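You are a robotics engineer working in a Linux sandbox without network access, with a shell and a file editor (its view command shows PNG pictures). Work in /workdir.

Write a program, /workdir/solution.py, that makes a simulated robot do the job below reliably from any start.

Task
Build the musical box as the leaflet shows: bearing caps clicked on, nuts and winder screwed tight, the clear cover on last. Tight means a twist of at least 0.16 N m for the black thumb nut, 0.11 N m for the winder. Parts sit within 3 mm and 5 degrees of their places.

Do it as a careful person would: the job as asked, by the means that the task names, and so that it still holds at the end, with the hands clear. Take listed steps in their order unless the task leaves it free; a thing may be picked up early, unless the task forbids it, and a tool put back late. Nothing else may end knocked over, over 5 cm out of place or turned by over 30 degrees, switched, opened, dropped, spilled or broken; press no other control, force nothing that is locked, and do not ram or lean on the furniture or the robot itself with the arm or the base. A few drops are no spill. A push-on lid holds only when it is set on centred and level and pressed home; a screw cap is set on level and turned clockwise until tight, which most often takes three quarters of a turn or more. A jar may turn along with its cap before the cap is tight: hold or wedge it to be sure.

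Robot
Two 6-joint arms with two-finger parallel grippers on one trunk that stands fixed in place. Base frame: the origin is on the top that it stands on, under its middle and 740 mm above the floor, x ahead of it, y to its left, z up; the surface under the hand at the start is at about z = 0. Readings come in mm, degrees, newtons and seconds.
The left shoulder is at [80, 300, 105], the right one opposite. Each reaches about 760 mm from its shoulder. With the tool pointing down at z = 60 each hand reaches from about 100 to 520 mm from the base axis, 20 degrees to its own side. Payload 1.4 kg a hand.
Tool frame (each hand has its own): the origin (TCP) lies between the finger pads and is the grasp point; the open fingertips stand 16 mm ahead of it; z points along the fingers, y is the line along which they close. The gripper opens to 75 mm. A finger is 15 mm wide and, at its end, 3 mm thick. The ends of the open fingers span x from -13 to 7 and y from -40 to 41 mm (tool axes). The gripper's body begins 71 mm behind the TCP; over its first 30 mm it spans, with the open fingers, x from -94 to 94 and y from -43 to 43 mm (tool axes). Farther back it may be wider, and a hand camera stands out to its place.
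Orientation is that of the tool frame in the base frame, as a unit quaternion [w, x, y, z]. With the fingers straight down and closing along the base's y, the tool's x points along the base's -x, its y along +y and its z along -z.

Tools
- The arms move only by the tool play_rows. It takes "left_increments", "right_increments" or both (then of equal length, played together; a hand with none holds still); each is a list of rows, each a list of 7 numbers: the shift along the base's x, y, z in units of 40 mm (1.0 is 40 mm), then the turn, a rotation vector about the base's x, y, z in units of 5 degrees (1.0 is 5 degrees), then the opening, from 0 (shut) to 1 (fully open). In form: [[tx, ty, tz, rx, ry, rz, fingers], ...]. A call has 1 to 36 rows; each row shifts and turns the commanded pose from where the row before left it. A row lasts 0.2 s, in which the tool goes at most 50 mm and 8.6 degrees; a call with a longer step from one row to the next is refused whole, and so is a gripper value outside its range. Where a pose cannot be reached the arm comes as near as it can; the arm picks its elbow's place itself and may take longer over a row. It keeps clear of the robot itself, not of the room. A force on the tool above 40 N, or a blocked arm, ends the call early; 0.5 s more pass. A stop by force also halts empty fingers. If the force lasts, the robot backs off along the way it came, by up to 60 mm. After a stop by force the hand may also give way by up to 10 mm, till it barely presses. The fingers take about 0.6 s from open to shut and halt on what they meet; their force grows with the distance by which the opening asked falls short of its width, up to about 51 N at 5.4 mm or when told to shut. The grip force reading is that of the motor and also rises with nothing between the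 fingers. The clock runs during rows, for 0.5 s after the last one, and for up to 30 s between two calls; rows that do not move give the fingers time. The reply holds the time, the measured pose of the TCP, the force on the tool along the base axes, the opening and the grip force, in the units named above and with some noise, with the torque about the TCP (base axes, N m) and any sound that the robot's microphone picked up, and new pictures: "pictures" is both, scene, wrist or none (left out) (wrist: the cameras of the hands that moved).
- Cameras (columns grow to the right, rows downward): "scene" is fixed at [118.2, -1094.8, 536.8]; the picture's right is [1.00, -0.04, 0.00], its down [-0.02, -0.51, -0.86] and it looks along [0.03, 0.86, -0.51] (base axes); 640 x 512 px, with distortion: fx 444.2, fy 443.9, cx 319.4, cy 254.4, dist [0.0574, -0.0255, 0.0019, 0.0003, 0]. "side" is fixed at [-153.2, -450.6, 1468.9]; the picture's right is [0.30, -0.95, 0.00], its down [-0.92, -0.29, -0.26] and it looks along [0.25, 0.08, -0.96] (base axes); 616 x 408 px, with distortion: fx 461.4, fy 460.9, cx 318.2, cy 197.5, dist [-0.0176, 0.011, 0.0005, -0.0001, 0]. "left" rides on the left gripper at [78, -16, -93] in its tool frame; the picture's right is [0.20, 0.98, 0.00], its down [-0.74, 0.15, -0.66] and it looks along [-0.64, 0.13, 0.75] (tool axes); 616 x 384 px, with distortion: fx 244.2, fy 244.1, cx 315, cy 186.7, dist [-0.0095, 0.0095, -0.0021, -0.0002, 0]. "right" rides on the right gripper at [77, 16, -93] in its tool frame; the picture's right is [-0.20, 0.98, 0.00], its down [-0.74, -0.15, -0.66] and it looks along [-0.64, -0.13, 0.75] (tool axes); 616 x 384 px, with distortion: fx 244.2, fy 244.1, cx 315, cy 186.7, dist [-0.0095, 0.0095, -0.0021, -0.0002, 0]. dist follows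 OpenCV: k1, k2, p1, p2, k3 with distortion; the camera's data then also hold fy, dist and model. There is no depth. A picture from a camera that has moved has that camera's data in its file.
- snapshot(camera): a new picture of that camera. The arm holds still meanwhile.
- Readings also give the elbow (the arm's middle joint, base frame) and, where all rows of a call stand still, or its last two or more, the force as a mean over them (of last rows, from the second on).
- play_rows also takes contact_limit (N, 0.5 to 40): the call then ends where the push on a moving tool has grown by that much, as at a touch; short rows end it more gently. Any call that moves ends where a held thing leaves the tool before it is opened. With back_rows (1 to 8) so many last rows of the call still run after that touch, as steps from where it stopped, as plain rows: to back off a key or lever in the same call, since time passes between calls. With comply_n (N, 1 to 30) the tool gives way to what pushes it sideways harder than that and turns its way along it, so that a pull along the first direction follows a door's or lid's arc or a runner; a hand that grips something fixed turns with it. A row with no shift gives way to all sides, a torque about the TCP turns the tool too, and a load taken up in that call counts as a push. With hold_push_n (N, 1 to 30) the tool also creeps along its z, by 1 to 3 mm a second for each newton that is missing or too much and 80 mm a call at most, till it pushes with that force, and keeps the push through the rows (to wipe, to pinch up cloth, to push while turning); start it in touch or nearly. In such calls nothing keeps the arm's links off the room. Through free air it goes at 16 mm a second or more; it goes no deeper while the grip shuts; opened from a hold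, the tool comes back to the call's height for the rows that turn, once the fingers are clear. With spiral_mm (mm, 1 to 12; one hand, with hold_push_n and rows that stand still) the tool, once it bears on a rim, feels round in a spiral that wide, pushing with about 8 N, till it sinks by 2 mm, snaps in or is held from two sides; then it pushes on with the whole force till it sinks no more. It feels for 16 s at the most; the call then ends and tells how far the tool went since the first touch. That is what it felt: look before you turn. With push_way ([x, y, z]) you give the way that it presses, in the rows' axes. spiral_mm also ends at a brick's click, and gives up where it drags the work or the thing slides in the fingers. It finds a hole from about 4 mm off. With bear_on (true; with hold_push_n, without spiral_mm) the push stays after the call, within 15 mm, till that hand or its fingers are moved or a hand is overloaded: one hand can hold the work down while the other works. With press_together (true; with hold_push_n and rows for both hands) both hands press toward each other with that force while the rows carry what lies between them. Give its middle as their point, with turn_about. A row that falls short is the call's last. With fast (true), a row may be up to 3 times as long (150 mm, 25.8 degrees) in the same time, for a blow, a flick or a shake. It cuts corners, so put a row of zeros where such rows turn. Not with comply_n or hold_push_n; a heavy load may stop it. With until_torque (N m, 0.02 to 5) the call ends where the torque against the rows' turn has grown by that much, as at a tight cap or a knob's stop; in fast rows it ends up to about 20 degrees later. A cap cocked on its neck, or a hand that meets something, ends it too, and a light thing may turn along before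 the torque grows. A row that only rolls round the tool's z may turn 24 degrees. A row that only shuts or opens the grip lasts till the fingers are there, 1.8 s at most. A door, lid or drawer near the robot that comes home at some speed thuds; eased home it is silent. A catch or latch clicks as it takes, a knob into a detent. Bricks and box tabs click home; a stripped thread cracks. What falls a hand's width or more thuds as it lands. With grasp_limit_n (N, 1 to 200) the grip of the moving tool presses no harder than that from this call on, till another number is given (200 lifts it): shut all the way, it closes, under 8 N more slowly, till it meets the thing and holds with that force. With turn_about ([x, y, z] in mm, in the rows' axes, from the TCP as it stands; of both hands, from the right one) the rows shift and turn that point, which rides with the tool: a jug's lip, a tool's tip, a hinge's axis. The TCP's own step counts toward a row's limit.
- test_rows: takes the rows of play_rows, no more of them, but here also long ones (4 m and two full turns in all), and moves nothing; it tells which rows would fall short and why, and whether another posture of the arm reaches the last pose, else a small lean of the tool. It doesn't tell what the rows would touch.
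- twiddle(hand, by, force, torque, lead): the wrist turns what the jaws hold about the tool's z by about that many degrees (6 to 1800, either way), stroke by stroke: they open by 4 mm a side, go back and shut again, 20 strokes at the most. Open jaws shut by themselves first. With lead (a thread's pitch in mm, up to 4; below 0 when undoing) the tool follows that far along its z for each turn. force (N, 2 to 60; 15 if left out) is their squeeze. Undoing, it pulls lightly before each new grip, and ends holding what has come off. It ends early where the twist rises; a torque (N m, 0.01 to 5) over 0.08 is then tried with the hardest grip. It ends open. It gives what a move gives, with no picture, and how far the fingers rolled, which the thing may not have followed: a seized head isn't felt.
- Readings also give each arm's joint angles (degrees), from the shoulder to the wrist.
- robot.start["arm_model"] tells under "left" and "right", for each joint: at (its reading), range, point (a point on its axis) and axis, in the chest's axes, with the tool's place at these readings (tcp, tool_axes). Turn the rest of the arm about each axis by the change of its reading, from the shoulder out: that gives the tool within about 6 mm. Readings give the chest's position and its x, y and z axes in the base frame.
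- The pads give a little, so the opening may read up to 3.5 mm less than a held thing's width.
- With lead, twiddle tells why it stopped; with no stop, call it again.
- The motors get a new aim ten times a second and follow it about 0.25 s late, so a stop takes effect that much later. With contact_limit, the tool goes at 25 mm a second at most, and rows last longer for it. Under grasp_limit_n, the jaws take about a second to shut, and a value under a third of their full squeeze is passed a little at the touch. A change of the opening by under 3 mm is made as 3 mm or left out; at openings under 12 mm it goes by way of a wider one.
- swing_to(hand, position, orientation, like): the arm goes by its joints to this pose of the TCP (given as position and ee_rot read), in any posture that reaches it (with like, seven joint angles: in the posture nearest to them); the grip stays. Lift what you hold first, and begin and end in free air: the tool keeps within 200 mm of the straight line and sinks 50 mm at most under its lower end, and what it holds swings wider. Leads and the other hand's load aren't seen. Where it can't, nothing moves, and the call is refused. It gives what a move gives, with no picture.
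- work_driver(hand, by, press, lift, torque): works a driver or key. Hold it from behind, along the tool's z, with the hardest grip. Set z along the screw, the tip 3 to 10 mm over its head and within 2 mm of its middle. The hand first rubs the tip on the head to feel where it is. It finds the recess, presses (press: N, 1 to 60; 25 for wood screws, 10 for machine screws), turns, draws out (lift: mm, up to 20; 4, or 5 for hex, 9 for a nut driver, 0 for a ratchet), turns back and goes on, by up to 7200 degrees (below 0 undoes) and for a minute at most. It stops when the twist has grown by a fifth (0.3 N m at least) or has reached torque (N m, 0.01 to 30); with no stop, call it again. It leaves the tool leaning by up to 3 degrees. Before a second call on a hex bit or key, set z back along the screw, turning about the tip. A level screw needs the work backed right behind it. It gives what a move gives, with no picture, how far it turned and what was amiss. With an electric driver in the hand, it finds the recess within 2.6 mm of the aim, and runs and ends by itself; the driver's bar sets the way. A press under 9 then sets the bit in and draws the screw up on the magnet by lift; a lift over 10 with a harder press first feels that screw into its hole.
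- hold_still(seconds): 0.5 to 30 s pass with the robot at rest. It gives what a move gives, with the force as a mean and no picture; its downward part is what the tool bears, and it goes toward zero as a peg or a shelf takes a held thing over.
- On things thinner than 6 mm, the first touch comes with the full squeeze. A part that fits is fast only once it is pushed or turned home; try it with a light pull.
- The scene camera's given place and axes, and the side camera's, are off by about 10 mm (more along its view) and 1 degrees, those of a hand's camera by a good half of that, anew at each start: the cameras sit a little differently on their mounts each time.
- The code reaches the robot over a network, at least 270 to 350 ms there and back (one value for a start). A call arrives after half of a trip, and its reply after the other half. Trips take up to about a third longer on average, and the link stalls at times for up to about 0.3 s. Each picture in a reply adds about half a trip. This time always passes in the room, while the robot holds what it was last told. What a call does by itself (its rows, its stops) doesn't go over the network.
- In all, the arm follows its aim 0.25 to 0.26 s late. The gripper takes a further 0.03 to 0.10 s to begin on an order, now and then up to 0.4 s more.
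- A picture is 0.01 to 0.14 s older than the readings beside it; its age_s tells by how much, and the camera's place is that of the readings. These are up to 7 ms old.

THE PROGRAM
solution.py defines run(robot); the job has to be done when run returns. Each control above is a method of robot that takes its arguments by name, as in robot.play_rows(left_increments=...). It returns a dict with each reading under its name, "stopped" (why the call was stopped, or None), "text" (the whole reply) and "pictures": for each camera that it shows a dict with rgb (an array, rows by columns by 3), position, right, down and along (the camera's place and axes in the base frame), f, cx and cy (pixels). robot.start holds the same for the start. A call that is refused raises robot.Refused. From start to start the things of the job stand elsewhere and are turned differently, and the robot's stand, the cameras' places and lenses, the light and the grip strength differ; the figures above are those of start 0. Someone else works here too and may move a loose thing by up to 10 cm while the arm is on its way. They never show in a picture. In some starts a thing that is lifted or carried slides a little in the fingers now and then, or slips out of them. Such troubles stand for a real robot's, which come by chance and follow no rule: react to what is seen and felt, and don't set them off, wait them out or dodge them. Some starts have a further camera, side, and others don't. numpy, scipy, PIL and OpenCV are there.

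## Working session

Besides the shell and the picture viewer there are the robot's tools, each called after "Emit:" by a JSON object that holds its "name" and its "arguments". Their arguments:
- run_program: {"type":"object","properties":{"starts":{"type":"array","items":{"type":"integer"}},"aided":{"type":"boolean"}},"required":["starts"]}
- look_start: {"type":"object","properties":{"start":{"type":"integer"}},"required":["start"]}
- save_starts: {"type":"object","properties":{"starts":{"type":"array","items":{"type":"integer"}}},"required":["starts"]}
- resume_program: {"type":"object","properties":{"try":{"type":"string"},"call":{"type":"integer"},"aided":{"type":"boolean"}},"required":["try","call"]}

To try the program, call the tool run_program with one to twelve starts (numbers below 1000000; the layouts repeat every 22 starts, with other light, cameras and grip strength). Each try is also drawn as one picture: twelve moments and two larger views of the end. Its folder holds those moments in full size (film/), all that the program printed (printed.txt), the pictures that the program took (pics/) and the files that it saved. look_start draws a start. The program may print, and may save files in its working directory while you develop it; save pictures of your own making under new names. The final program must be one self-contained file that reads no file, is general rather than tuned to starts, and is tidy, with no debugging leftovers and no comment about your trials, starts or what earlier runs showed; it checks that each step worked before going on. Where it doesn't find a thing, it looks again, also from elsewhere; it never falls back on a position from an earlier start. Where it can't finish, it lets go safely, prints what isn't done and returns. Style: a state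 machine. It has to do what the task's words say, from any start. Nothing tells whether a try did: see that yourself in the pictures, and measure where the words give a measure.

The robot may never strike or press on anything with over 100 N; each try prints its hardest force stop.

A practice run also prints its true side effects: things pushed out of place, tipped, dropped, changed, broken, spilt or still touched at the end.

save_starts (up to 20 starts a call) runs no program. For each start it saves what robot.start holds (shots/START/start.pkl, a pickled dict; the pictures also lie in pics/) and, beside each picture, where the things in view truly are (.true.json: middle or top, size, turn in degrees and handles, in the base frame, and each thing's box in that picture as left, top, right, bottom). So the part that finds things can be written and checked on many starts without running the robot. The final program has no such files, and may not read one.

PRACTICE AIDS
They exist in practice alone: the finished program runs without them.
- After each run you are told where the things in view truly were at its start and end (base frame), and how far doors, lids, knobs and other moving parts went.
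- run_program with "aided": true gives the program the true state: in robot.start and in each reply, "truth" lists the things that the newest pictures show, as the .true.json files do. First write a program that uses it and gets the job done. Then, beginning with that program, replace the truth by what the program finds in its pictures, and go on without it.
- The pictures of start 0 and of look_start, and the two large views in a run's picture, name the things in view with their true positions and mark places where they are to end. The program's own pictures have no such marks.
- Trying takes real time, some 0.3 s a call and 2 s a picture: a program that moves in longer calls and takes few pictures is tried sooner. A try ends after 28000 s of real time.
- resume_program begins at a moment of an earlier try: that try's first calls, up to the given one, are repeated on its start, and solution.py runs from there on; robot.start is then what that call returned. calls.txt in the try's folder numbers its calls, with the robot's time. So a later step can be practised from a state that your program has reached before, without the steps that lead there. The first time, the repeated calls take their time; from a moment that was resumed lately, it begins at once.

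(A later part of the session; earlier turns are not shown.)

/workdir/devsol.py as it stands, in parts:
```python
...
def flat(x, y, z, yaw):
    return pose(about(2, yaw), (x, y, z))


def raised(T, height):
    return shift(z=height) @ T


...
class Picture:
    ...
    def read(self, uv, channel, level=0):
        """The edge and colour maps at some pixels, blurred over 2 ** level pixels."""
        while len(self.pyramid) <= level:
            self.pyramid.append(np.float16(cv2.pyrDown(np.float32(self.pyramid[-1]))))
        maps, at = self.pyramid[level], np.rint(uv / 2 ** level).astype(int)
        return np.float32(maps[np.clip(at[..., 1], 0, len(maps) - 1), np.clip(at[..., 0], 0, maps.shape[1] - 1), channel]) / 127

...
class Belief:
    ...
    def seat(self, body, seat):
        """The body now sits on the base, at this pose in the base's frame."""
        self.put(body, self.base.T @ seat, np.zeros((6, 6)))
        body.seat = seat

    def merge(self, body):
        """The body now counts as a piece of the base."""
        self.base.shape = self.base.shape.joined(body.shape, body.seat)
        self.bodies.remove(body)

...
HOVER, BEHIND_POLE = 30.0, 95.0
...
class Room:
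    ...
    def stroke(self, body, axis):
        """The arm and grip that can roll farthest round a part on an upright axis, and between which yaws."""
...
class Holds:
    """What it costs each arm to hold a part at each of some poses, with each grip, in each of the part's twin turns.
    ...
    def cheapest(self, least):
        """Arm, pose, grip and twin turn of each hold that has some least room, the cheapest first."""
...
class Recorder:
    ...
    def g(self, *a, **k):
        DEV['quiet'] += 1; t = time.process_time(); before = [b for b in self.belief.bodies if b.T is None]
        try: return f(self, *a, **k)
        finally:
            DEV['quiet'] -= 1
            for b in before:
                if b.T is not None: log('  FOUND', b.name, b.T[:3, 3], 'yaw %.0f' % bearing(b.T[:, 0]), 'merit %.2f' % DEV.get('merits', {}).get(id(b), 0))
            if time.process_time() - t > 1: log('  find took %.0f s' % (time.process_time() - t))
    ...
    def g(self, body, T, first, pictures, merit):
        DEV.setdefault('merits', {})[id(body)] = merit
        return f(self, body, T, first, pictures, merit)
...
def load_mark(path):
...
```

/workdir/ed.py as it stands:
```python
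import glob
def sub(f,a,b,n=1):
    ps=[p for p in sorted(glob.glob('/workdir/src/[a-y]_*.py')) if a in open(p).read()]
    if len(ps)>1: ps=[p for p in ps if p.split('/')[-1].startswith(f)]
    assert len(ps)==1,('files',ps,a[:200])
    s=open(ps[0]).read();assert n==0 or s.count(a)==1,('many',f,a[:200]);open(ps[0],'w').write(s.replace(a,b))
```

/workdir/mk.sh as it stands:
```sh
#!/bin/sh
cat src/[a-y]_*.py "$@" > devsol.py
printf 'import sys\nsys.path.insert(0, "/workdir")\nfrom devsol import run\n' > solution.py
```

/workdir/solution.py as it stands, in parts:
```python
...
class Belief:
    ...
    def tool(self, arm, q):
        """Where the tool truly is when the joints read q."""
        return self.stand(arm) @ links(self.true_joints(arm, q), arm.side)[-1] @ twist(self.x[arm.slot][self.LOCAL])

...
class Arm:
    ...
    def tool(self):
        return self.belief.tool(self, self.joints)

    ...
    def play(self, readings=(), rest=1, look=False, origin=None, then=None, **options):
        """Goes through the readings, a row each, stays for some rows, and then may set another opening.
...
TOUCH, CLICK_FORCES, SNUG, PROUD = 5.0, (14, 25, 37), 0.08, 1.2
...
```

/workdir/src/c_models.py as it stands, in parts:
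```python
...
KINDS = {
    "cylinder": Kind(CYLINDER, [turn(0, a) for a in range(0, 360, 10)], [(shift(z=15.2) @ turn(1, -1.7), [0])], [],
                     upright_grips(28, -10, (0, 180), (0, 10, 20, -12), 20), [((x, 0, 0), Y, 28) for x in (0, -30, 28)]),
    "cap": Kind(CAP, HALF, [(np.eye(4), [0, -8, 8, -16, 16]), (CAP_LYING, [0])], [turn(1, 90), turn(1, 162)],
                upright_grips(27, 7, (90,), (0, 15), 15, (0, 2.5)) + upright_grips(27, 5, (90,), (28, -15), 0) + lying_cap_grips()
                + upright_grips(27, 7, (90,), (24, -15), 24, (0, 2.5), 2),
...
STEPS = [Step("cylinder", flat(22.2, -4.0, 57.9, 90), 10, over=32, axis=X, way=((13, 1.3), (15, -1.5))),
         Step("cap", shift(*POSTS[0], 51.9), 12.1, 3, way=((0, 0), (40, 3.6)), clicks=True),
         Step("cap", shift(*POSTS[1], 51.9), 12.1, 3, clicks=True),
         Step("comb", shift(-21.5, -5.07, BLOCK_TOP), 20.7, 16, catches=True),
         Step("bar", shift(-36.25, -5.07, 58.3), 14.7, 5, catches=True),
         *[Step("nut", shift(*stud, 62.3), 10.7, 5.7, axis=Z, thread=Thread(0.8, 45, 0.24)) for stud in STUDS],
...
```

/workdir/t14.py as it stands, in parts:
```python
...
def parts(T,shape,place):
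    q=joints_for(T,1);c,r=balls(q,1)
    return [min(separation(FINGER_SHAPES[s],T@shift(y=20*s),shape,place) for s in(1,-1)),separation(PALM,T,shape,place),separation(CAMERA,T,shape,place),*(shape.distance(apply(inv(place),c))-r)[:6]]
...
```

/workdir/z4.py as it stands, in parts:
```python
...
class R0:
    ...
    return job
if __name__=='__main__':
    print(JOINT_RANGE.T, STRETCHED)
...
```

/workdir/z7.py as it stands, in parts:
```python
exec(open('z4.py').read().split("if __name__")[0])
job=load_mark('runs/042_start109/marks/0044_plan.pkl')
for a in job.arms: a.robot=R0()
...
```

```bash
cd /workdir; PYTHONPATH=/workdir python - <<'EOF'
from ed import sub
sub('j','''                arm.play(rest=2, hold_push_n=TOUCH + 1, spiral_mm=width, push_way=[0, 0, -1])
            caught =''','''                self.feel_in(arm, width)
            caught =''')
sub('j','''    @staticmethod
    def push_home(''','''    @staticmethod
    def feel_in(arm, width):
        """Bears on what holds the load up and, unless it slides on by itself, feels round for the way in."""
        height, push = arm.tool[2, 3], dict(hold_push_n=TOUCH + 1, push_way=[0, 0, -1])
        arm.play(rest=5, **push)
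        if arm.tool[2, 3] > height - 3:
            arm.play(rest=2, spiral_mm=width, **push)

    @staticmethod
    def push_home(''')
EOF
./mk.sh devhook.py; cp old/solution_040.py solution.py; (OMP_NUM_THREADS=1 timeout 1500 python mock.py 10 0 1 2 3 4 5 6 7 8 9 > m1.log 2>&1 &) ; (OMP_NUM_THREADS=1 timeout 1500 python mock.py 21 11 12 13 14 15 16 17 18 19 20 > m2.log 2>&1 &); sleep 560; cut -c1-170 m1.log m2.log | grep -v "is built"
```

```text
10 calls 629 t 775 cpu 28 tight {214: -3, 234: -2, 243: -2, 382: -9, 590: -4, 606: -6} tests 331
0 calls 580 t 756 cpu 38 tight {350: -3, 367: -2, 374: -2, 466: -9, 542: -4, 558: -6} tests 293
1 calls 778 t 871 cpu 51 tight {408: -3, 460: -2, 468: -2, 615: -9, 737: -4, 754: -6} tests 427
2 calls 1023 t 828 cpu 58 tight {398: -3, 418: -2, 427: -2, 533: -9, 833: -4, 1001: -6} tests 705
3 calls 590 t 842 cpu 33 tight {287: -3, 347: -2, 355: -2, 481: -9, 551: -4, 567: -6} tests 247
4 calls 560 t 825 cpu 29 tight {176: -3, 211: -2, 219: -2, 390: -9, 520: -4, 536: -6} tests 233
5 calls 788 t 798 cpu 48 tight {348: -3, 363: -2, 370: -2, 464: -9, 749: -4, 766: -6} tests 487
6 calls 725 t 819 cpu 36 tight {246: -3, 323: -2, 331: -2, 477: -9, 676: -4, 701: -6} tests 395
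7 calls 593 t 817 cpu 59 tight {354: -3, 370: -2, 377: -2, 477: -9, 551: -4, 572: -6} tests 290
8 calls 595 t 798 cpu 46 tight {363: -3, 380: -2, 387: -2, 480: -9, 558: -4, 574: -6} tests 293
9 calls 793 t 868 cpu 34 tight {366: -3, 439: -2, 447: -2, 670: -9, 742: -4, 767: -6} tests 439
21 calls 675 t 755 cpu 36 tight {308: -3, 327: -2, 336: -2, 432: -9, 626: -4, 650: -6} tests 378
11 calls 532 t 779 cpu 33 tight {304: -3, 322: -2, 331: -2, 429: -9, 495: -4, 510: -6} tests 226
12 calls 719 t 837 cpu 36 tight {258: -3, 333: -2, 341: -2, 495: -9, 679: -4, 696: -6} tests 387
13 calls 732 t 891 cpu 40 tight {310: -3, 347: -2, 354: -2, 521: -9, 677: -4, 707: -6} tests 377
14 calls 710 t 798 cpu 50 tight {389: -3, 406: -2, 413: -2, 514: -9, 671: -4, 688: -6} tests 400
15 calls 650 t 848 cpu 34 tight {324: -3, 376: -2, 384: -2, 532: -9, 609: -4, 626: -6} tests 320
16 calls 864 t 848 cpu 40 tight {259: -3, 296: -2, 304: -2, 430: -9, 821: -4, 839: -6} tests 530
17 calls 715 t 863 cpu 37 tight {381: -3, 418: -2, 426: -2, 597: -9, 667: -4, 692: -6} tests 363
18 calls 571 t 817 cpu 34 tight {289: -3, 326: -2, 334: -2, 451: -9, 521: -4, 547: -6} tests 241
19 calls 520 t 738 cpu 34 tight {248: -3, 265: -2, 272: -2, 375: -9, 475: -4, 499: -6} tests 241
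20 calls 527 t 768 cpu 27 tight {298: -3, 317: -2, 326: -2, 419: -9, 488: -4, 505: -6} tests 233
```

```bash
cd /workdir; echo '{}' > dev.json; ./mk.sh devhook.py; cat solution.py | head -8; cp -r src old/src_1140; df -h /workdir | tail -1
```

```text
import sys
sys.path.insert(0, "/workdir")
from devsol import run
/dev/vda        252G  8.4G   73G  11% /
```

Emit:
{"name": "run_program", "arguments": {"starts": [120,142,175,115,116,117,118,121]}}

```text
start 120: the program ran to its end; ended at 1468 s after 892 calls; force stops 0; side effects: none; picture: runs/045_start120/film.png
truly, at the start (base frame, mm): pinned cylinder middle [88.0, -112.0, 20.0], turned -88.0 degrees; steel comb middle [375.0, -150.0, 17.0], turned -90.0 degrees; copper clamp bar middle [436.0, -150.0, 16.0], turned -90.0 degrees; spring barrel middle [247.0, -197.0, 11.0], turned -47.0 degrees; governor wheel middle [397.0, -313.0, 9.0], turned -94.0 degrees; air brake middle [229.0, -85.0, 12.0], turned -150.0 degrees; clear cover middle [437.0, 92.0, 50.0], turned -89.0 degrees; bearing cap middle [160.0, -75.0, 5.0], turned -69.0 degrees; bearing cap middle [305.0, -295.0, 5.0], turned -65.0 degrees; black thumb nut middle [438.0, -67.0, 7.0], turned -155.0 degrees; black thumb nut middle [368.0, -370.0, 7.0], turned 76.0 degrees; winder middle [249.0, -270.0, 6.0], turned -49.0 degrees; key block middle [412.0, 388.0, 29.0], turned -90.0 degrees; comb rest middle [395.0, -150.0, 7.0], turned -90.0 degrees; key block middle [255.0, 388.0, 29.0], turned -90.0 degrees; black piano key middle [358.0, 535.0, 15.0], turned -180.0 degrees
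truly, at the end (base frame, mm): pinned cylinder middle [297.0, 86.0, 58.0], turned -90.0 degrees; steel comb middle [253.0, 85.0, 56.0], turned -90.0 degrees; copper clamp bar middle [238.0, 84.0, 61.0], turned -90.0 degrees; spring barrel middle [251.0, 180.0, 45.0], turned 163.0 degrees; governor wheel middle [297.0, -3.0, 43.0], turned -141.0 degrees; air brake middle [253.0, -2.0, 49.0], turned -90.0 degrees; clear cover middle [276.0, 89.0, 74.0], turned -90.0 degrees; bearing cap middle [297.0, 151.0, 64.0], turned 90.0 degrees; bearing cap middle [297.0, 22.0, 64.0], turned 90.0 degrees; black thumb nut middle [239.0, 117.0, 69.0], turned -134.0 degrees; black thumb nut middle [239.0, 53.0, 69.0], turned -128.0 degrees; winder middle [251.0, 180.0, 71.0], turned 170.0 degrees; black piano key middle [190.0, 535.0, 15.0], turned -180.0 degrees; black piano key middle [232.0, 535.0, 15.0], turned -180.0 degrees; key block middle [255.0, 388.0, 29.0], turned -90.0 degrees; black piano key middle [274.0, 535.0, 15.0], turned -180.0 degrees
setback at call 157 insert cap it slipped out of the fingers
Setback with the cap: it slipped out of the fingers.
The musical box is built.

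start 142: the program ran to its end; ended at 1154 s after 717 calls; force stops 0; side effects: none; picture: runs/045_start142/film.png
truly, at the start (base frame, mm): pinned cylinder middle [88.0, -112.0, 20.0], turned -88.0 degrees; steel comb middle [375.0, -150.0, 17.0], turned -90.0 degrees; copper clamp bar middle [436.0, -150.0, 16.0], turned -90.0 degrees; spring barrel middle [247.0, -197.0, 11.0], turned -47.0 degrees; governor wheel middle [397.0, -313.0, 9.0], turned -94.0 degrees; air brake middle [229.0, -85.0, 12.0], turned -150.0 degrees; clear cover middle [437.0, 92.0, 50.0], turned -89.0 degrees; bearing cap middle [160.0, -75.0, 5.0], turned -69.0 degrees; bearing cap middle [305.0, -295.0, 5.0], turned -65.0 degrees; black thumb nut middle [438.0, -67.0, 7.0], turned -155.0 degrees; black thumb nut middle [368.0, -370.0, 7.0], turned 76.0 degrees; winder middle [249.0, -270.0, 6.0], turned -49.0 degrees; key block middle [412.0, 388.0, 29.0], turned -90.0 degrees; comb rest middle [395.0, -150.0, 7.0], turned -90.0 degrees; key block middle [255.0, 388.0, 29.0], turned -90.0 degrees; black piano key middle [358.0, 535.0, 15.0], turned -180.0 degrees
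truly, at the end (base frame, mm): pinned cylinder middle [298.0, 87.0, 58.0], turned -90.0 degrees; steel comb middle [254.0, 86.0, 56.0], turned -90.0 degrees; copper clamp bar middle [239.0, 85.0, 61.0], turned -90.0 degrees; spring barrel middle [252.0, 181.0, 45.0], turned 66.0 degrees; governor wheel middle [297.0, -1.0, 43.0], turned -134.0 degrees; air brake middle [254.0, -1.0, 49.0], turned -90.0 degrees; clear cover middle [277.0, 90.0, 74.0], turned -90.0 degrees; bearing cap middle [298.0, 152.0, 64.0], turned 91.0 degrees; bearing cap middle [298.0, 23.0, 64.0], turned -90.0 degrees; black thumb nut middle [240.0, 118.0, 69.0], turned -134.0 degrees; black thumb nut middle [240.0, 54.0, 69.0], turned 166.0 degrees; winder middle [252.0, 181.0, 71.0], turned -65.0 degrees; stop rail middle [495.0, 560.0, 5.0], turned -90.0 degrees; musical box base middle [276.0, 91.0, 37.0], turned -90.0 degrees
The musical box is built.

start 175: the program ran to its end; ended at 1343 s after 781 calls; force stops 0; side effects: none; picture: runs/045_start175/film.png
truly, at the start (base frame, mm): pinned cylinder middle [22.0, -117.0, 18.0], turned 161.0 degrees; steel comb middle [369.0, -171.0, 17.0], turned -118.0 degrees; copper clamp bar middle [423.0, -200.0, 16.0], turned -118.0 degrees; spring barrel middle [264.0, -316.0, 11.0], turned -108.0 degrees; governor wheel middle [200.0, -243.0, 9.0], turned 55.0 degrees; air brake middle [226.0, -190.0, 12.0], turned 159.0 degrees; clear cover middle [386.0, 83.0, 50.0], turned -92.0 degrees; bearing cap middle [349.0, -291.0, 5.0], turned -123.0 degrees; bearing cap middle [197.0, -318.0, 5.0], turned 36.0 degrees; black thumb nut middle [234.0, -100.0, 7.0], turned 109.0 degrees; black thumb nut middle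 [324.0, -351.0, 7.0], turned -48.0 degrees; winder middle [182.0, -107.0, 6.0], turned 170.0 degrees; key block middle [362.0, 388.0, 29.0], turned -90.0 degrees; comb rest middle [386.0, -181.0, 7.0], turned -118.0 degrees; key block middle [205.0, 388.0, 29.0], turned -90.0 degrees; musical box leaflet middle [569.0, -110.0, 133.0], turned -90.0 degrees
truly, at the end (base frame, mm): pinned cylinder middle [246.0, 86.0, 58.0], turned -90.0 degrees; steel comb middle [203.0, 85.0, 56.0], turned -90.0 degrees; copper clamp bar middle [188.0, 84.0, 61.0], turned -89.0 degrees; spring barrel middle [200.0, 180.0, 45.0], turned 156.0 degrees; governor wheel middle [246.0, -2.0, 43.0], turned -111.0 degrees; air brake middle [202.0, -2.0, 49.0], turned -90.0 degrees; clear cover middle [225.0, 89.0, 74.0], turned -90.0 degrees; bearing cap middle [246.0, 152.0, 64.0], turned -88.0 degrees; bearing cap middle [246.0, 23.0, 64.0], turned -90.0 degrees; black thumb nut middle [188.0, 117.0, 69.0], turned 4.0 degrees; black thumb nut middle [188.0, 53.0, 69.0], turned -59.0 degrees; winder middle [200.0, 180.0, 71.0], turned 55.0 degrees; key block middle [205.0, 388.0, 29.0], turned -90.0 degrees; black piano key middle [182.0, 535.0, 15.0], turned -180.0 degrees; black piano key middle [224.0, 535.0, 15.0], turned -180.0 degrees; black piano key middle [140.0, 535.0, 15.0], turned -180.0 degrees
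setback at call 202 grasp cap it is not where it was
Setback with the cap: it is not where it was.
The musical box is built.

start 115: the program ran to its end; ended at 1276 s after 828 calls; force stops 0; side effects: none; picture: runs/045_start115/film.png
truly, at the start (base frame, mm): pinned cylinder middle [314.0, -432.0, 15.0], turned 78.0 degrees; steel comb middle [429.0, -350.0, 17.0], turned -100.0 degrees; copper clamp bar middle [489.0, -360.0, 16.0], turned -100.0 degrees; spring barrel middle [165.0, -612.0, 11.0], turned -5.0 degrees; governor wheel middle [235.0, -501.0, 9.0], turned 169.0 degrees; air brake middle [452.0, -470.0, 12.0], turned 126.0 degrees; clear cover middle [448.0, -160.0, 50.0], turned -90.0 degrees; bearing cap middle [428.0, -550.0, 5.0], turned -15.0 degrees; bearing cap middle [152.0, -508.0, 5.0], turned 146.0 degrees; black thumb nut middle [355.0, -600.0, 7.0], turned 82.0 degrees; black thumb nut middle [302.0, -620.0, 7.0], turned 134.0 degrees; winder middle [141.0, -392.0, 6.0], turned 173.0 degrees; front strip middle [403.0, 310.0, 12.0], turned -90.0 degrees; fall board middle [447.0, 310.0, 15.0], turned -90.0 degrees; black piano key middle [358.0, 285.0, 15.0], turned -180.0 degrees; black piano key middle [316.0, 285.0, 15.0], turned -180.0 degrees
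truly, at the end (base frame, mm): pinned cylinder middle [297.0, -164.0, 58.0], turned -90.0 degrees; steel comb middle [253.0, -165.0, 56.0], turned -90.0 degrees; copper clamp bar middle [238.0, -165.0, 61.0], turned 90.0 degrees; spring barrel middle [251.0, -69.0, 45.0], turned -52.0 degrees; governor wheel middle [296.0, -252.0, 43.0], turned 111.0 degrees; air brake middle [253.0, -252.0, 49.0], turned -91.0 degrees; clear cover middle [275.0, -161.0, 74.0], turned -90.0 degrees; bearing cap middle [297.0, -227.0, 64.0], turned 90.0 degrees; bearing cap middle [297.0, -98.0, 64.0], turned 90.0 degrees; black thumb nut middle [239.0, -197.0, 69.0], turned -123.0 degrees; black thumb nut middle [239.0, -133.0, 69.0], turned -87.0 degrees; winder middle [250.0, -70.0, 71.0], turned -34.0 degrees; cylinder rest middle [220.0, -400.0, 7.0], turned -90.0 degrees; black piano key middle [190.0, 285.0, 15.0], turned -180.0 degrees; black piano key middle [232.0, 285.0, 15.0], turned -180.0 degrees; black piano key middle [274.0, 285.0, 15.0], turned -180.0 degrees
The musical box is built.

start 116: the program ran to its end; ended at 1370 s after 787 calls; force stops 0; side effects: none; picture: runs/045_start116/film.png
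truly, at the start (base frame, mm): pinned cylinder middle [121.0, 40.0, 20.0], turned -119.0 degrees; steel comb middle [308.0, -128.0, 17.0], turned -95.0 degrees; copper clamp bar middle [369.0, -133.0, 16.0], turned -95.0 degrees; spring barrel middle [84.0, -155.0, 11.0], turned -70.0 degrees; governor wheel middle [158.0, -77.0, 9.0], turned -24.0 degrees; air brake middle [215.0, -53.0, 12.0], turned 175.0 degrees; clear cover middle [441.0, 155.0, 50.0], turned -92.0 degrees; bearing cap middle [377.0, -52.0, 5.0], turned -92.0 degrees; bearing cap middle [200.0, -207.0, 5.0], turned 76.0 degrees; black thumb nut middle [402.0, -216.0, 7.0], turned -116.0 degrees; black thumb nut middle [429.0, -81.0, 7.0], turned -122.0 degrees; winder middle [221.0, -295.0, 6.0], turned -56.0 degrees; key block middle [412.0, 438.0, 29.0], turned -90.0 degrees; comb rest middle [328.0, -129.0, 7.0], turned -95.0 degrees; key block middle [255.0, 438.0, 29.0], turned -90.0 degrees; musical box base middle [275.0, 140.0, 37.0], turned -90.0 degrees
truly, at the end (base frame, mm): pinned cylinder middle [297.0, 135.0, 58.0], turned -89.0 degrees; steel comb middle [253.0, 134.0, 56.0], turned -89.0 degrees; copper clamp bar middle [238.0, 135.0, 61.0], turned 91.0 degrees; spring barrel middle [249.0, 229.0, 45.0], turned 7.0 degrees; governor wheel middle [297.0, 47.0, 43.0], turned -85.0 degrees; air brake middle [253.0, 48.0, 49.0], turned 91.0 degrees; clear cover middle [275.0, 140.0, 74.0], turned -90.0 degrees; bearing cap middle [296.0, 201.0, 64.0], turned 90.0 degrees; bearing cap middle [297.0, 72.0, 64.0], turned -90.0 degrees; black thumb nut middle [238.0, 166.0, 69.0], turned 161.0 degrees; black thumb nut middle [239.0, 102.0, 69.0], turned -103.0 degrees; winder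 middle [249.0, 229.0, 71.0], turned -154.0 degrees; key block middle [255.0, 438.0, 29.0], turned -90.0 degrees; black piano key middle [190.0, 585.0, 15.0], turned -180.0 degrees; black piano key middle [232.0, 585.0, 15.0], turned -180.0 degrees; black piano key middle [274.0, 585.0, 15.0], turned -180.0 degrees
The musical box is built.

start 117: the program ran to its end; ended at 1416 s after 800 calls; force stops 0; side effects: none; picture: runs/045_start117/film.png
truly, at the start (base frame, mm): pinned cylinder middle [244.0, -426.0, 20.0], turned -97.0 degrees; steel comb middle [346.0, -396.0, 17.0], turned -97.0 degrees; copper clamp bar middle [407.0, -403.0, 16.0], turned -97.0 degrees; spring barrel middle [91.0, -555.0, 11.0], turned 107.0 degrees; governor wheel middle [373.0, -511.0, 9.0], turned 114.0 degrees; air brake middle [220.0, -536.0, 12.0], turned -126.0 degrees; clear cover middle [439.0, -201.0, 50.0], turned -90.0 degrees; bearing cap middle [453.0, -464.0, 5.0], turned -1.0 degrees; black thumb nut middle [273.0, -536.0, 7.0], turned 142.0 degrees; black thumb nut middle [313.0, -629.0, 7.0], turned 118.0 degrees; winder middle [352.0, -573.0, 6.0], turned -56.0 degrees; front strip middle [403.0, 310.0, 12.0], turned -90.0 degrees; fall board middle [447.0, 310.0, 15.0], turned -90.0 degrees; black piano key middle [358.0, 285.0, 15.0], turned -180.0 degrees; black piano key middle [316.0, 285.0, 15.0], turned -180.0 degrees; stop rail middle [495.0, 310.0, 5.0], turned -90.0 degrees
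truly, at the end (base frame, mm): pinned cylinder middle [296.0, -164.0, 58.0], turned -90.0 degrees; steel comb middle [252.0, -166.0, 56.0], turned -90.0 degrees; copper clamp bar middle [237.0, -166.0, 61.0], turned 90.0 degrees; spring barrel middle [249.0, -70.0, 45.0], turned 67.0 degrees; governor wheel middle [295.0, -252.0, 43.0], turned 8.0 degrees; air brake middle [251.0, -252.0, 49.0], turned 90.0 degrees; clear cover middle [274.0, -161.0, 74.0], turned -89.0 degrees; bearing cap middle [296.0, -228.0, 64.0], turned -91.0 degrees; bearing cap middle [295.0, -99.0, 64.0], turned 90.0 degrees; black thumb nut middle [237.0, -133.0, 69.0], turned -171.0 degrees; black thumb nut middle [237.0, -197.0, 69.0], turned 83.0 degrees; winder middle [249.0, -70.0, 71.0], turned -34.0 degrees; cylinder rest middle [244.0, -428.0, 7.0], turned -97.0 degrees; comb rest middle [366.0, -399.0, 7.0], turned -97.0 degrees; black piano key middle [190.0, 285.0, 15.0], turned -180.0 degrees; black piano key middle [232.0, 285.0, 15.0], turned -180.0 degrees
setback at call 71 slide cap no hand can pick it up
Setback with the cap: no hand can pick it up.
setback at call 106 slide cap no hand can pick it up
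Setback with the cap: no hand can pick it up.
The musical box is built.

start 118: the program ran to its end; ended at 1469 s after 927 calls; force stops 0; side effects: none; picture: runs/045_start118/film.png
truly, at the start (base frame, mm): pinned cylinder middle [108.0, -475.0, 15.0], turned 173.0 degrees; steel comb middle [374.0, -404.0, 17.0], turned -90.0 degrees; copper clamp bar middle [435.0, -404.0, 16.0], turned -90.0 degrees; spring barrel middle [112.0, -553.0, 11.0], turned -48.0 degrees; governor wheel middle [295.0, -411.0, 9.0], turned 112.0 degrees; air brake middle [392.0, -613.0, 12.0], turned -142.0 degrees; clear cover middle [440.0, -137.0, 50.0], turned -91.0 degrees; bearing cap middle [262.0, -550.0, 5.0], turned -60.0 degrees; bearing cap middle [482.0, -478.0, 5.0], turned 33.0 degrees; black thumb nut middle [300.0, -349.0, 7.0], turned -74.0 degrees; black thumb nut middle [219.0, -493.0, 7.0], turned 96.0 degrees; winder middle [453.0, -304.0, 6.0], turned -56.0 degrees; front strip middle [403.0, 310.0, 12.0], turned -90.0 degrees; fall board middle [447.0, 310.0, 15.0], turned -90.0 degrees; black piano key middle [358.0, 285.0, 15.0], turned -180.0 degrees; black piano key middle [316.0, 285.0, 15.0], turned -180.0 degrees
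truly, at the end (base frame, mm): pinned cylinder middle [297.0, -164.0, 58.0], turned -90.0 degrees; steel comb middle [254.0, -165.0, 56.0], turned -90.0 degrees; copper clamp bar middle [239.0, -166.0, 61.0], turned 90.0 degrees; spring barrel middle [250.0, -70.0, 45.0], turned -87.0 degrees; governor wheel middle [296.0, -252.0, 43.0], turned 48.0 degrees; air brake middle [253.0, -252.0, 49.0], turned 90.0 degrees; clear cover middle [276.0, -160.0, 74.0], turned -90.0 degrees; bearing cap middle [296.0, -98.0, 64.0], turned -89.0 degrees; bearing cap middle [297.0, -227.0, 64.0], turned -90.0 degrees; black thumb nut middle [238.0, -133.0, 69.0], turned 13.0 degrees; black thumb nut middle [239.0, -197.0, 69.0], turned 118.0 degrees; winder middle [250.0, -70.0, 71.0], turned -151.0 degrees; cylinder rest middle [220.0, -400.0, 7.0], turned -90.0 degrees; comb rest middle [394.0, -404.0, 7.0], turned -90.0 degrees; black piano key middle [190.0, 285.0, 15.0], turned -180.0 degrees; black piano key middle [232.0, 285.0, 15.0], turned -180.0 degrees
setback at call 199 set_down cap it slipped out of the fingers
Setback with the cap: it slipped out of the fingers.
The musical box is built.

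start 121: the program ran to its end; ended at 1243 s after 660 calls; force stops 0; side effects: none; picture: runs/045_start121/film.png
truly, at the start (base frame, mm): pinned cylinder middle [88.0, -144.0, 19.0], turned -33.0 degrees; steel comb middle [375.0, -200.0, 17.0], turned -90.0 degrees; copper clamp bar middle [436.0, -200.0, 16.0], turned -90.0 degrees; spring barrel middle [263.0, -266.0, 11.0], turned 69.0 degrees; governor wheel middle [261.0, -176.0, 9.0], turned -65.0 degrees; air brake middle [413.0, -365.0, 12.0], turned 147.0 degrees; clear cover middle [444.0, 51.0, 50.0], turned -90.0 degrees; bearing cap middle [211.0, -332.0, 5.0], turned -137.0 degrees; bearing cap middle [389.0, -99.0, 5.0], turned 0.0 degrees; black thumb nut middle [359.0, -309.0, 7.0], turned -70.0 degrees; black thumb nut middle [295.0, -322.0, 7.0], turned -178.0 degrees; winder middle [465.0, -117.0, 6.0], turned 148.0 degrees; key block middle [412.0, 338.0, 29.0], turned -90.0 degrees; comb rest middle [395.0, -200.0, 7.0], turned -90.0 degrees; key block middle [255.0, 338.0, 29.0], turned -90.0 degrees; black piano key middle [358.0, 485.0, 15.0], turned -180.0 degrees
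truly, at the end (base frame, mm): pinned cylinder middle [294.0, 38.0, 58.0], turned -91.0 degrees; steel comb middle [250.0, 37.0, 56.0], turned -91.0 degrees; copper clamp bar middle [236.0, 38.0, 61.0], turned -91.0 degrees; spring barrel middle [250.0, 132.0, 45.0], turned 125.0 degrees; governor wheel middle [292.0, -51.0, 43.0], turned -123.0 degrees; air brake middle [248.0, -50.0, 49.0], turned -91.0 degrees; clear cover middle [272.0, 41.0, 74.0], turned -91.0 degrees; bearing cap middle [295.0, 103.0, 64.0], turned -91.0 degrees; bearing cap middle [293.0, -26.0, 64.0], turned -92.0 degrees; black thumb nut middle [236.0, 70.0, 69.0], turned 34.0 degrees; black thumb nut middle [235.0, 6.0, 69.0], turned -35.0 degrees; winder middle [250.0, 132.0, 71.0], turned -26.0 degrees; black piano key middle [190.0, 485.0, 15.0], turned -180.0 degrees; black piano key middle [232.0, 485.0, 15.0], turned -180.0 degrees; black piano key middle [274.0, 485.0, 15.0], turned -180.0 degrees; key block middle [255.0, 338.0, 29.0], turned -90.0 degrees
setback at call 61 grasp cylinder the arm fell short
Setback with the cylinder: the arm fell short.
The musical box is built.
```

```bash
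cd /workdir; for s in 120 142 175 115 116 117 118 121; do echo "== $s"; awk '/== INSERT cylinder/{f=1} /== NEXT_STEP cap/{f=0} f' runs/045_start$s/log.txt | grep "off \[\|STOP\|JUDGE\|SETBACK\|spira" | sed 's/.*STOP row.*/STOP/; s/ tilt/ t/; s/  */ /g; s/off //' | tr '\n' ';' | cut -c1-420; echo; done; grep -c spira runs/045_*/log.txt | tr '\n' ' '; grep -h "JUDGE" runs/045_*/log.txt | grep -v NEXT_STEP | cut -c1-100
```

```text
== 120
 [ 0.07 -0.26 32.68] t 0.3; [-0.51 -1.28 30.52] t 0.3; [-1.44 -2.42 13.63] t 0.2; [ 0.46 1.86 14.19] t 0.5; [ 0.09 2.6 13.2 ] t 0.1; [-0.65 -0.11 11.32] t 0.2; [-0.81 0.51 5.5 ] t 0.2; [ 0.85 2.35 -0.68] t 0.1; [ 1.67 1.24 -0.75] t 0.7; JUDGE NEXT_STEP [ 0.34 2.21 -0.3 ] misfit [2.24 0.3 0.16];

== 142
 [-2.73 -1.55 30.77] t 0.4; [-0.27 -0.85 30.79] t 0.5; [ 1.06 -1.37 14.23] t 0.5; [ 0.27 1.51 14.18] t 0.2; [-0.02 0.4 11.11] t 0.2; [ 1.4 1.94 14. ] t 0.2; [-1.33 1.2 5.47] t 0.0;STOP; [-0.87 1.76 -0.1 ] t 0.3; [ 0.64 0.29 -0.23] t 0.6; JUDGE NEXT_STEP [ 0.24 0.44 -0.02] misfit [0.5 0.02 0.15];

== 175
 [-2.49 -0.89 31.87] t 0.6; [ 0.2 -1.46 31.16] t 0.1; [-0.29 -2.27 15.4 ] t 0.1; [-0.19 1.26 11.07] t 0.1; [ 0.09 1.86 13.25] t 0.2; [-0.01 0.55 13.26] t 0.0; [0.75 1.21 5.85] t 0.1;STOP; [0.51 1.68 0.35] t 0.2; [ 0.64 -0.32 0.59] t 0.1; JUDGE NEXT_STEP [-0.07 -0.7 0.91] misfit [0.71 0.91 0.32];

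== 115
 [-0.15 0.59 31.78] t 0.5; [-0.31 -3.15 30.49] t 0.2; [ 0.81 -0.15 31.47] t 0.3; [-0.34 -0.98 30.26] t 0.3; [ 0.57 -4.16 16.99] t 0.4; [ 0.07 1.03 13.04] t 0.0; [-0.78 1.15 4.42] t 0.2;STOP; [-0.74 2.12 0.01] t 0.1; [ 0.37 -0.99 -0.06] t 0.3; JUDGE NEXT_STEP [ 0.18 -0.15 -1.09] misfit [0.24 1.09 1.47];

== 116
 [-1.29 -1.87 34.49] t 0.3; [-0.29 -0.68 30.06] t 0.1; [-1.45 -3.08 15.93] t 0.5; [ 0.17 1.41 12.21] t 0.2; [0.53 2.73 4.89] t 0.1;STOP; [ 0.56 2.26 -0.18] t 0.1; [-0.02 -0.11 -0.26] t 0.1; JUDGE NEXT_STEP [0.27 0.38 0.17] misfit [0.47 0.17 0.22];

== 117
 [-2.33 -2.53 33.51] t 0.8; [-0.01 -2.42 30.45] t 0.2; [ 1.15 -1.03 14.18] t 0.5; [ 0.78 0.45 12.5 ] t 0.1; [ 0.68 0.65 12.5 ] t 0.1; [-0.57 2.15 13.1 ] t 0.1; [0.16 1.34 5.63] t 0.2;STOP; [0.45 1.78 0.15] t 0.2; [ 0.33 -0.81 -0.03] t 0.2; JUDGE NEXT_STEP [ 0.37 -0.01 0.65] misfit [0.37 0.65 0.23];

== 118
 [ 0.69 -1.71 31.77] t 1.2; [-0.83 -1.37 14.53] t 0.5; [ 0.58 1.14 12.57] t 0.3; [ 0.22 0.93 12.63] t 0.2; [-0.22 1.3 5.64] t 0.3;STOP; [-0.63 1.26 -0.36] t 0.2; [ 0.02 -0.6 -0.25] t 0.3; JUDGE NEXT_STEP [ 0.34 -0.45 0.09] misfit [0.57 0.09 0.14];

== 121
 [-1.87 0.11 32.16] t 0.4; [ 0.03 -2.06 29.46] t 0.3; [ 0.42 -1.33 15.02] t 0.3; [-0.65 0.19 13.65] t 0.3; [ 0.67 2. 13.53] t 0.3; [ 0.43 1.32 12.68] t 0.2; [-0.25 0.78 4.87] t 0.2;STOP; [-0.19 0.42 -0.68] t 0.2; [ 0.54 -0.19 -0.58] t 0.2; JUDGE NEXT_STEP [ 0.49 0.07 -0.46] misfit [0.5 0.46 0.54];

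runs/045_start115/log.txt:0 runs/045_start116/log.txt:1 runs/045_start117/log.txt:2 runs/045_start118/log.txt:1 runs/045_start120/log.txt:1 runs/045_start121/log.txt:0 runs/045_start142/log.txt:0 runs/045_start175/log.txt:2 
```

```bash
cd /workdir; for s in 120 142 175; do echo "== $s"; awk '/NEXT_STEP cap/{n++} n==1' runs/045_start$s/log.txt | grep "leg \|SETBACK\|off \[\|JUDGE\|heard" | sed 's/part at.*//; s/ tilt/ t/; s/  */ /g; s/off //; s/^#\([0-9]*\).*heard/#\1 heard/' | cut -c1-60 | tr '\n' ';' | cut -c1-1100; echo; done; grep -h -A2 "n5 \[0. 0. 0. 0. 0. 0.\] hold_" runs/045_*/log.txt | grep "^#" | sed 's/  */ /g' | cut -c1-150 | head -30
```

```text
== 120
 leg GRASP right 15 [164. -80. 0.] ; leg SET_DOWN right * [ 92. 128. 0.] ; leg GRASP left 29 last ; leg INSERT left * last ;!! SETBACK it slipped out of the fingers @ play < follow < m; leg GRASP left 10 [146.91 -58.75 5. ] ; leg SET_DOWN left * [146.91 -58.75 5. ] ; leg GRASP right 15 [ 92. 128. 0.] ; leg SET_DOWN right * [ 92. 128. 0.] ; leg GRASP left 29 last ; leg INSERT left * last ; [ 3.23 4.86 27.91] t 0.3; [-2.3 0.68 25.58] t 0.3; [ 0.19 2.62 26.12] t 0.1; [ 0.46 2.01 18.46] t 0.1; [-0.7 2.71 7.25] t 0.5; [-1.29 -0.36 -0.19] t 0.3;#307 heard: snap; [-1.18 -0.28 -1.59] t 1.1; JUDGE NEXT_STEP [-0.07 -0.84 0.7 ] misfit [0.85 0.7 1.98];

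== 142
 leg GRASP right 15 [132. 160. 0.] ; leg SET_DOWN right * [ 92. 128. 0.] ; leg GRASP left 29 last ; leg INSERT left * last ; [-0.73 1.74 28.31] t 0.5; [ 0.15 2.08 16.93] t 0.2; [-0.34 1.85 14.93] t 0.1; [-0.22 0.6 14.24] t 0.2; [-0.44 0.93 15.28] t 0.3; [ 0.6 0.58 10.53] t 0.4;#148 heard: snap; [-0.6 -2.05 -0.51] t 1.0; JUDGE NEXT_STEP [-0.28 -0.55 -0.58] misfit [0.61 0.58 0.93];

== 175
 leg GRASP right 7 [ 268. -144. 0.] ; leg SET_DOWN right * [ 268. -144. 0.] ; leg GRASP right 28 last ; leg INSERT right * last ; [ 0.86 1.39 27.31] t 0.1; [-0.1 1.89 17.24] t 0.0; [-0.42 1.41 15.57] t 0.2; [-0. 0.49 6.3 ] t 0.3; [0.45 0.44 2.21] t 0.1;#106 heard: snap; [-0.51 0.29 0.43] t 0.1; JUDGE NEXT_STEP [-0.18 0. 0.3 ] misfit [0.18 0.3 0.56];

#520 t943 r n5 [0. 0. 0. 0. 0. 0.] hold_=6.0 push_=[0, 0, -1] -> p [252.5, -71.6, 69.8] F [-0.5, -0.2, 0.3] M [0.01, -0.04, 0.0] gap 35.6 49.4 
#521 t946 r n7 [ -0.2 0.1 -14.1 0. -0. 0. ] conta=6.0 -> p [251.9, -71.7, 58.8] F [0.5, 0.5, 1.6] M [-0.03, 0.01, 0.02] gap 35.6 49.6 STOP row 7 (righ
#549 t1045 l n5 [0. 0. 0. 0. 0. 0.] hold_=6.0 push_=[0, 0, -1] -> p [248.2, 235.1, 79.7] F [-0.9, 0.8, 5.0] M [-0.01, -0.05, -0.02] gap 33.6 54.2 
#550 t1057 l n2 [0. 0. 0. 0. 0. 0.] spira=4 hold_=6.0 push_=[0, 0, -1] -> p [249.2, 234.8, 58.7] F [0.6, 0.4, 1.2] M [-0.02, 0.03, 0.02] gap 33.6 54.5
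#660 t1106 r n5 [0. 0. 0. 0. 0. 0.] hold_=6.0 push_=[0, 0, -1] -> p [252.2, -68.1, 82.9] F [1.3, -1.1, 5.3] M [-0.04, -0.02, 0.0] gap 33.2 55.1 
#661 t1118 r n2 [0. 0. 0. 0. 0. 0.] spira=4 hold_=6.0 push_=[0, 0, -1] -> p [252.2, -69.0, 62.2] F [0.5, 0.7, 1.3] M [-0.06, 0.05, -0.05] gap 33.2 54.
#699 t1184 l n5 [0. 0. 0. 0. 0. 0.] hold_=6.0 push_=[0, 0, -1] -> p [248.6, -73.0, 95.6] F [-0.1, 2.6, 3.7] M [0.01, -0.01, -0.03] gap 30.7 55.1 
#700 t1189 l n2 [0. 0. 0. 0. 0. 0.] spira=4 hold_=6.0 push_=[0, 0, -1] -> p [247.0, -74.5, 90.9] F [1.1, -1.7, 2.7] M [0.19, 0.11, -0.02] gap 30.7 55.
#803 t1179 r n5 [0. 0. 0. 0. 0. 0.] hold_=6.0 push_=[0, 0, -1] -> p [250.2, -66.2, 77.4] F [-0.1, -0.1, -1.0] M [-0.04, 0.0, 0.0] gap 35.7 49.1 
#804 t1182 r n10 [ -0.1 0. -20. -0. 0. 0. ] conta=6.0 -> p [249.8, -66.8, 59.9] F [1.2, 0.2, 0.8] M [-0.05, 0.0, -0.01] gap 35.7 48.8 STOP row 10 (rig
#836 t1240 l n5 [0. 0. 0. 0. 0. 0.] hold_=6.0 push_=[0, 0, -1] -> p [257.0, -58.6, 95.6] F [-0.3, 0.4, 3.7] M [-0.02, 0.0, 0.01] gap 30.6 50.0 
#837 t1255 l n2 [0. 0. 0. 0. 0. 0.] spira=4 hold_=6.0 push_=[0, 0, -1] -> p [257.8, -59.7, 89.8] F [-1.5, 0.2, 0.0] M [0.01, -0.04, 0.0] gap 30.6 50.0
#630 t1135 l n5 [0. 0. 0. 0. 0. 0.] hold_=6.0 push_=[0, 0, -1] -> p [249.3, 178.1, 80.7] F [-0.1, 0.1, 4.5] M [0.04, -0.03, 0.0] gap 35.1 52.5 
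#631 t1146 l n2 [0. 0. 0. 0. 0. 0.] spira=4 hold_=6.0 push_=[0, 0, -1] -> p [250.1, 178.0, 59.2] F [-0.1, -0.7, -0.7] M [0.0, -0.01, -0.01] gap 34.8 5
#523 t989 r n5 [0. 0. 0. 0. 0. 0.] hold_=6.0 push_=[0, 0, -1] -> p [197.1, 182.3, 86.7] F [1.6, -0.9, 5.2] M [-0.03, -0.01, -0.03] gap 33.6 49.9 
#524 t1006 r n2 [0. 0. 0. 0. 0. 0.] spira=4 hold_=6.0 push_=[0, 0, -1] -> p [196.9, 182.4, 86.4] F [2.3, -0.7, 6.3] M [-0.04, -0.05, 0.02] gap 33.6 50
#526 t1009 r n5 [0. 0. 0. 0. 0. 0.] hold_=6.0 push_=[0, 0, -1] -> p [196.6, 182.4, 86.6] F [0.8, -3.0, 2.4] M [-0.03, -0.04, 0.02] gap 33.6 49.9 
#527 t1024 r n2 [0. 0. 0. 0. 0. 0.] spira=5 hold_=6.0 push_=[0, 0, -1] -> p [198.5, 182.0, 66.2] F [1.1, -0.3, 2.6] M [-0.05, -0.07, 0.03] gap 33.6 49
```

```bash
cd /workdir; cat src/[a-y]_*.py > old/solution_045.py; cat > z8.py <<'EOF'
exec(open('z4.py').read().split("if __name__")[0])
job=load_mark('runs/042_start109/marks/0044_plan.pkl')
for a in job.arms: a.robot=R0()
room,B=job.room,job.belief
for a in job.arms: B.x[a.slot][:6]=0
for b in B.bodies:
    if b is not B.base: b.T=None
room.fixtures=list(room.trunk)
yaw=float(sys.argv[1])
bases=[(bx,by) for bx in (200,225,250,275,300,325,350) for by in range(-240,241,25)]
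for i,st in enumerate(STEPS):
    kind=KINDS[st.name]; grips=[g for g in kind.grips if g.fitting]; bad=[]
    part=job.parts[i]
    for bx,by in bases:
        T=flat(bx,by,0,yaw); B.base.T=T
        obst=room.trunk+[(B.base.shape,T)]
        put=Holds(room,obst,kind.twins,grips,[raised(T@s,st.drop) for s in st.seats],st.over-st.drop,[(g.width+5,g.width) for g in grips])
        put.allowed=lambda *a:True
        h=next(put.cheapest(0),None)
        c=np.inf if h is None else put.costs[job.arms.index(h[0]),h[1],h[2],h[3]]
        if c>14: bad.append(f'{bx},{by}'+('' if c==np.inf else '~'))
        if kind.presses:
            take=Holds(room,obst,kind.twins,kind.presses,[T@st.seat],HOVER,[g.opening for g in kind.presses]); take.allowed=lambda *a:True
            if next(take.cheapest(1),None) is None: bad.append(f'p{bx},{by}')
        if st.thread and by%50==10:
            try:
                s=room.stroke(part,T@st.seat)
                if s[3]-s[2]<(st.thread.period+5): bad.append(f's{bx},{by}:{s[3]-s[2]}')
            except Setback: bad.append(f's{bx},{by}')
    print('%-9s'%st.name,len(bad),' '.join(bad)[:420],flush=True)
    B.seat(part,st.seat); B.merge(part)
EOF
(OMP_NUM_THREADS=1 timeout 560 python z8.py 12 > m1.log 2>&1 &); OMP_NUM_THREADS=1 timeout 560 python z8.py 0; sleep 10; echo; cat m1.log
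```

```text
cylinder  0 
cap       0 
cap       0 
comb      0 
bar       0 
nut       0 
nut       0 
barrel    0 
winder    2 s200,160:65 s200,210:50
brake     0 
wheel     0 
cover     0 

cylinder  0 
cap       9 275,110 p275,110 300,85~ 325,85 p325,85 350,60 p350,60 350,85 p350,85
cap       0 
comb      1 p200,-240
bar       1 p200,-240
nut       0 
nut       0 
barrel    0 
winder    3 s200,160:45 s200,210:10 s225,210:55
brake     0 
wheel     0 
cover     0 
```

```bash
cd /workdir; PYTHONPATH=/workdir python - <<'EOF'
from ed import sub
sub('c','''(24, -15), 24, (0, 2.5), 2),''','''(24, -15, -26), 26, (0, 2.5), 2),''')
sub('c','''(26, -15), 0, (0, 3.5), 2)),''','''(26, -15, -26), 0, (0, 3.5), 2)),''')
EOF
sed -i 's/for i,st in enumerate(STEPS):/for i,st in enumerate(STEPS[:2]):/' z8.py; OMP_NUM_THREADS=1 timeout 560 python z8.py 12; ./mk.sh devhook.py
```

```text
cylinder  0 
cap       3 300,85~ 350,60 p350,60
```

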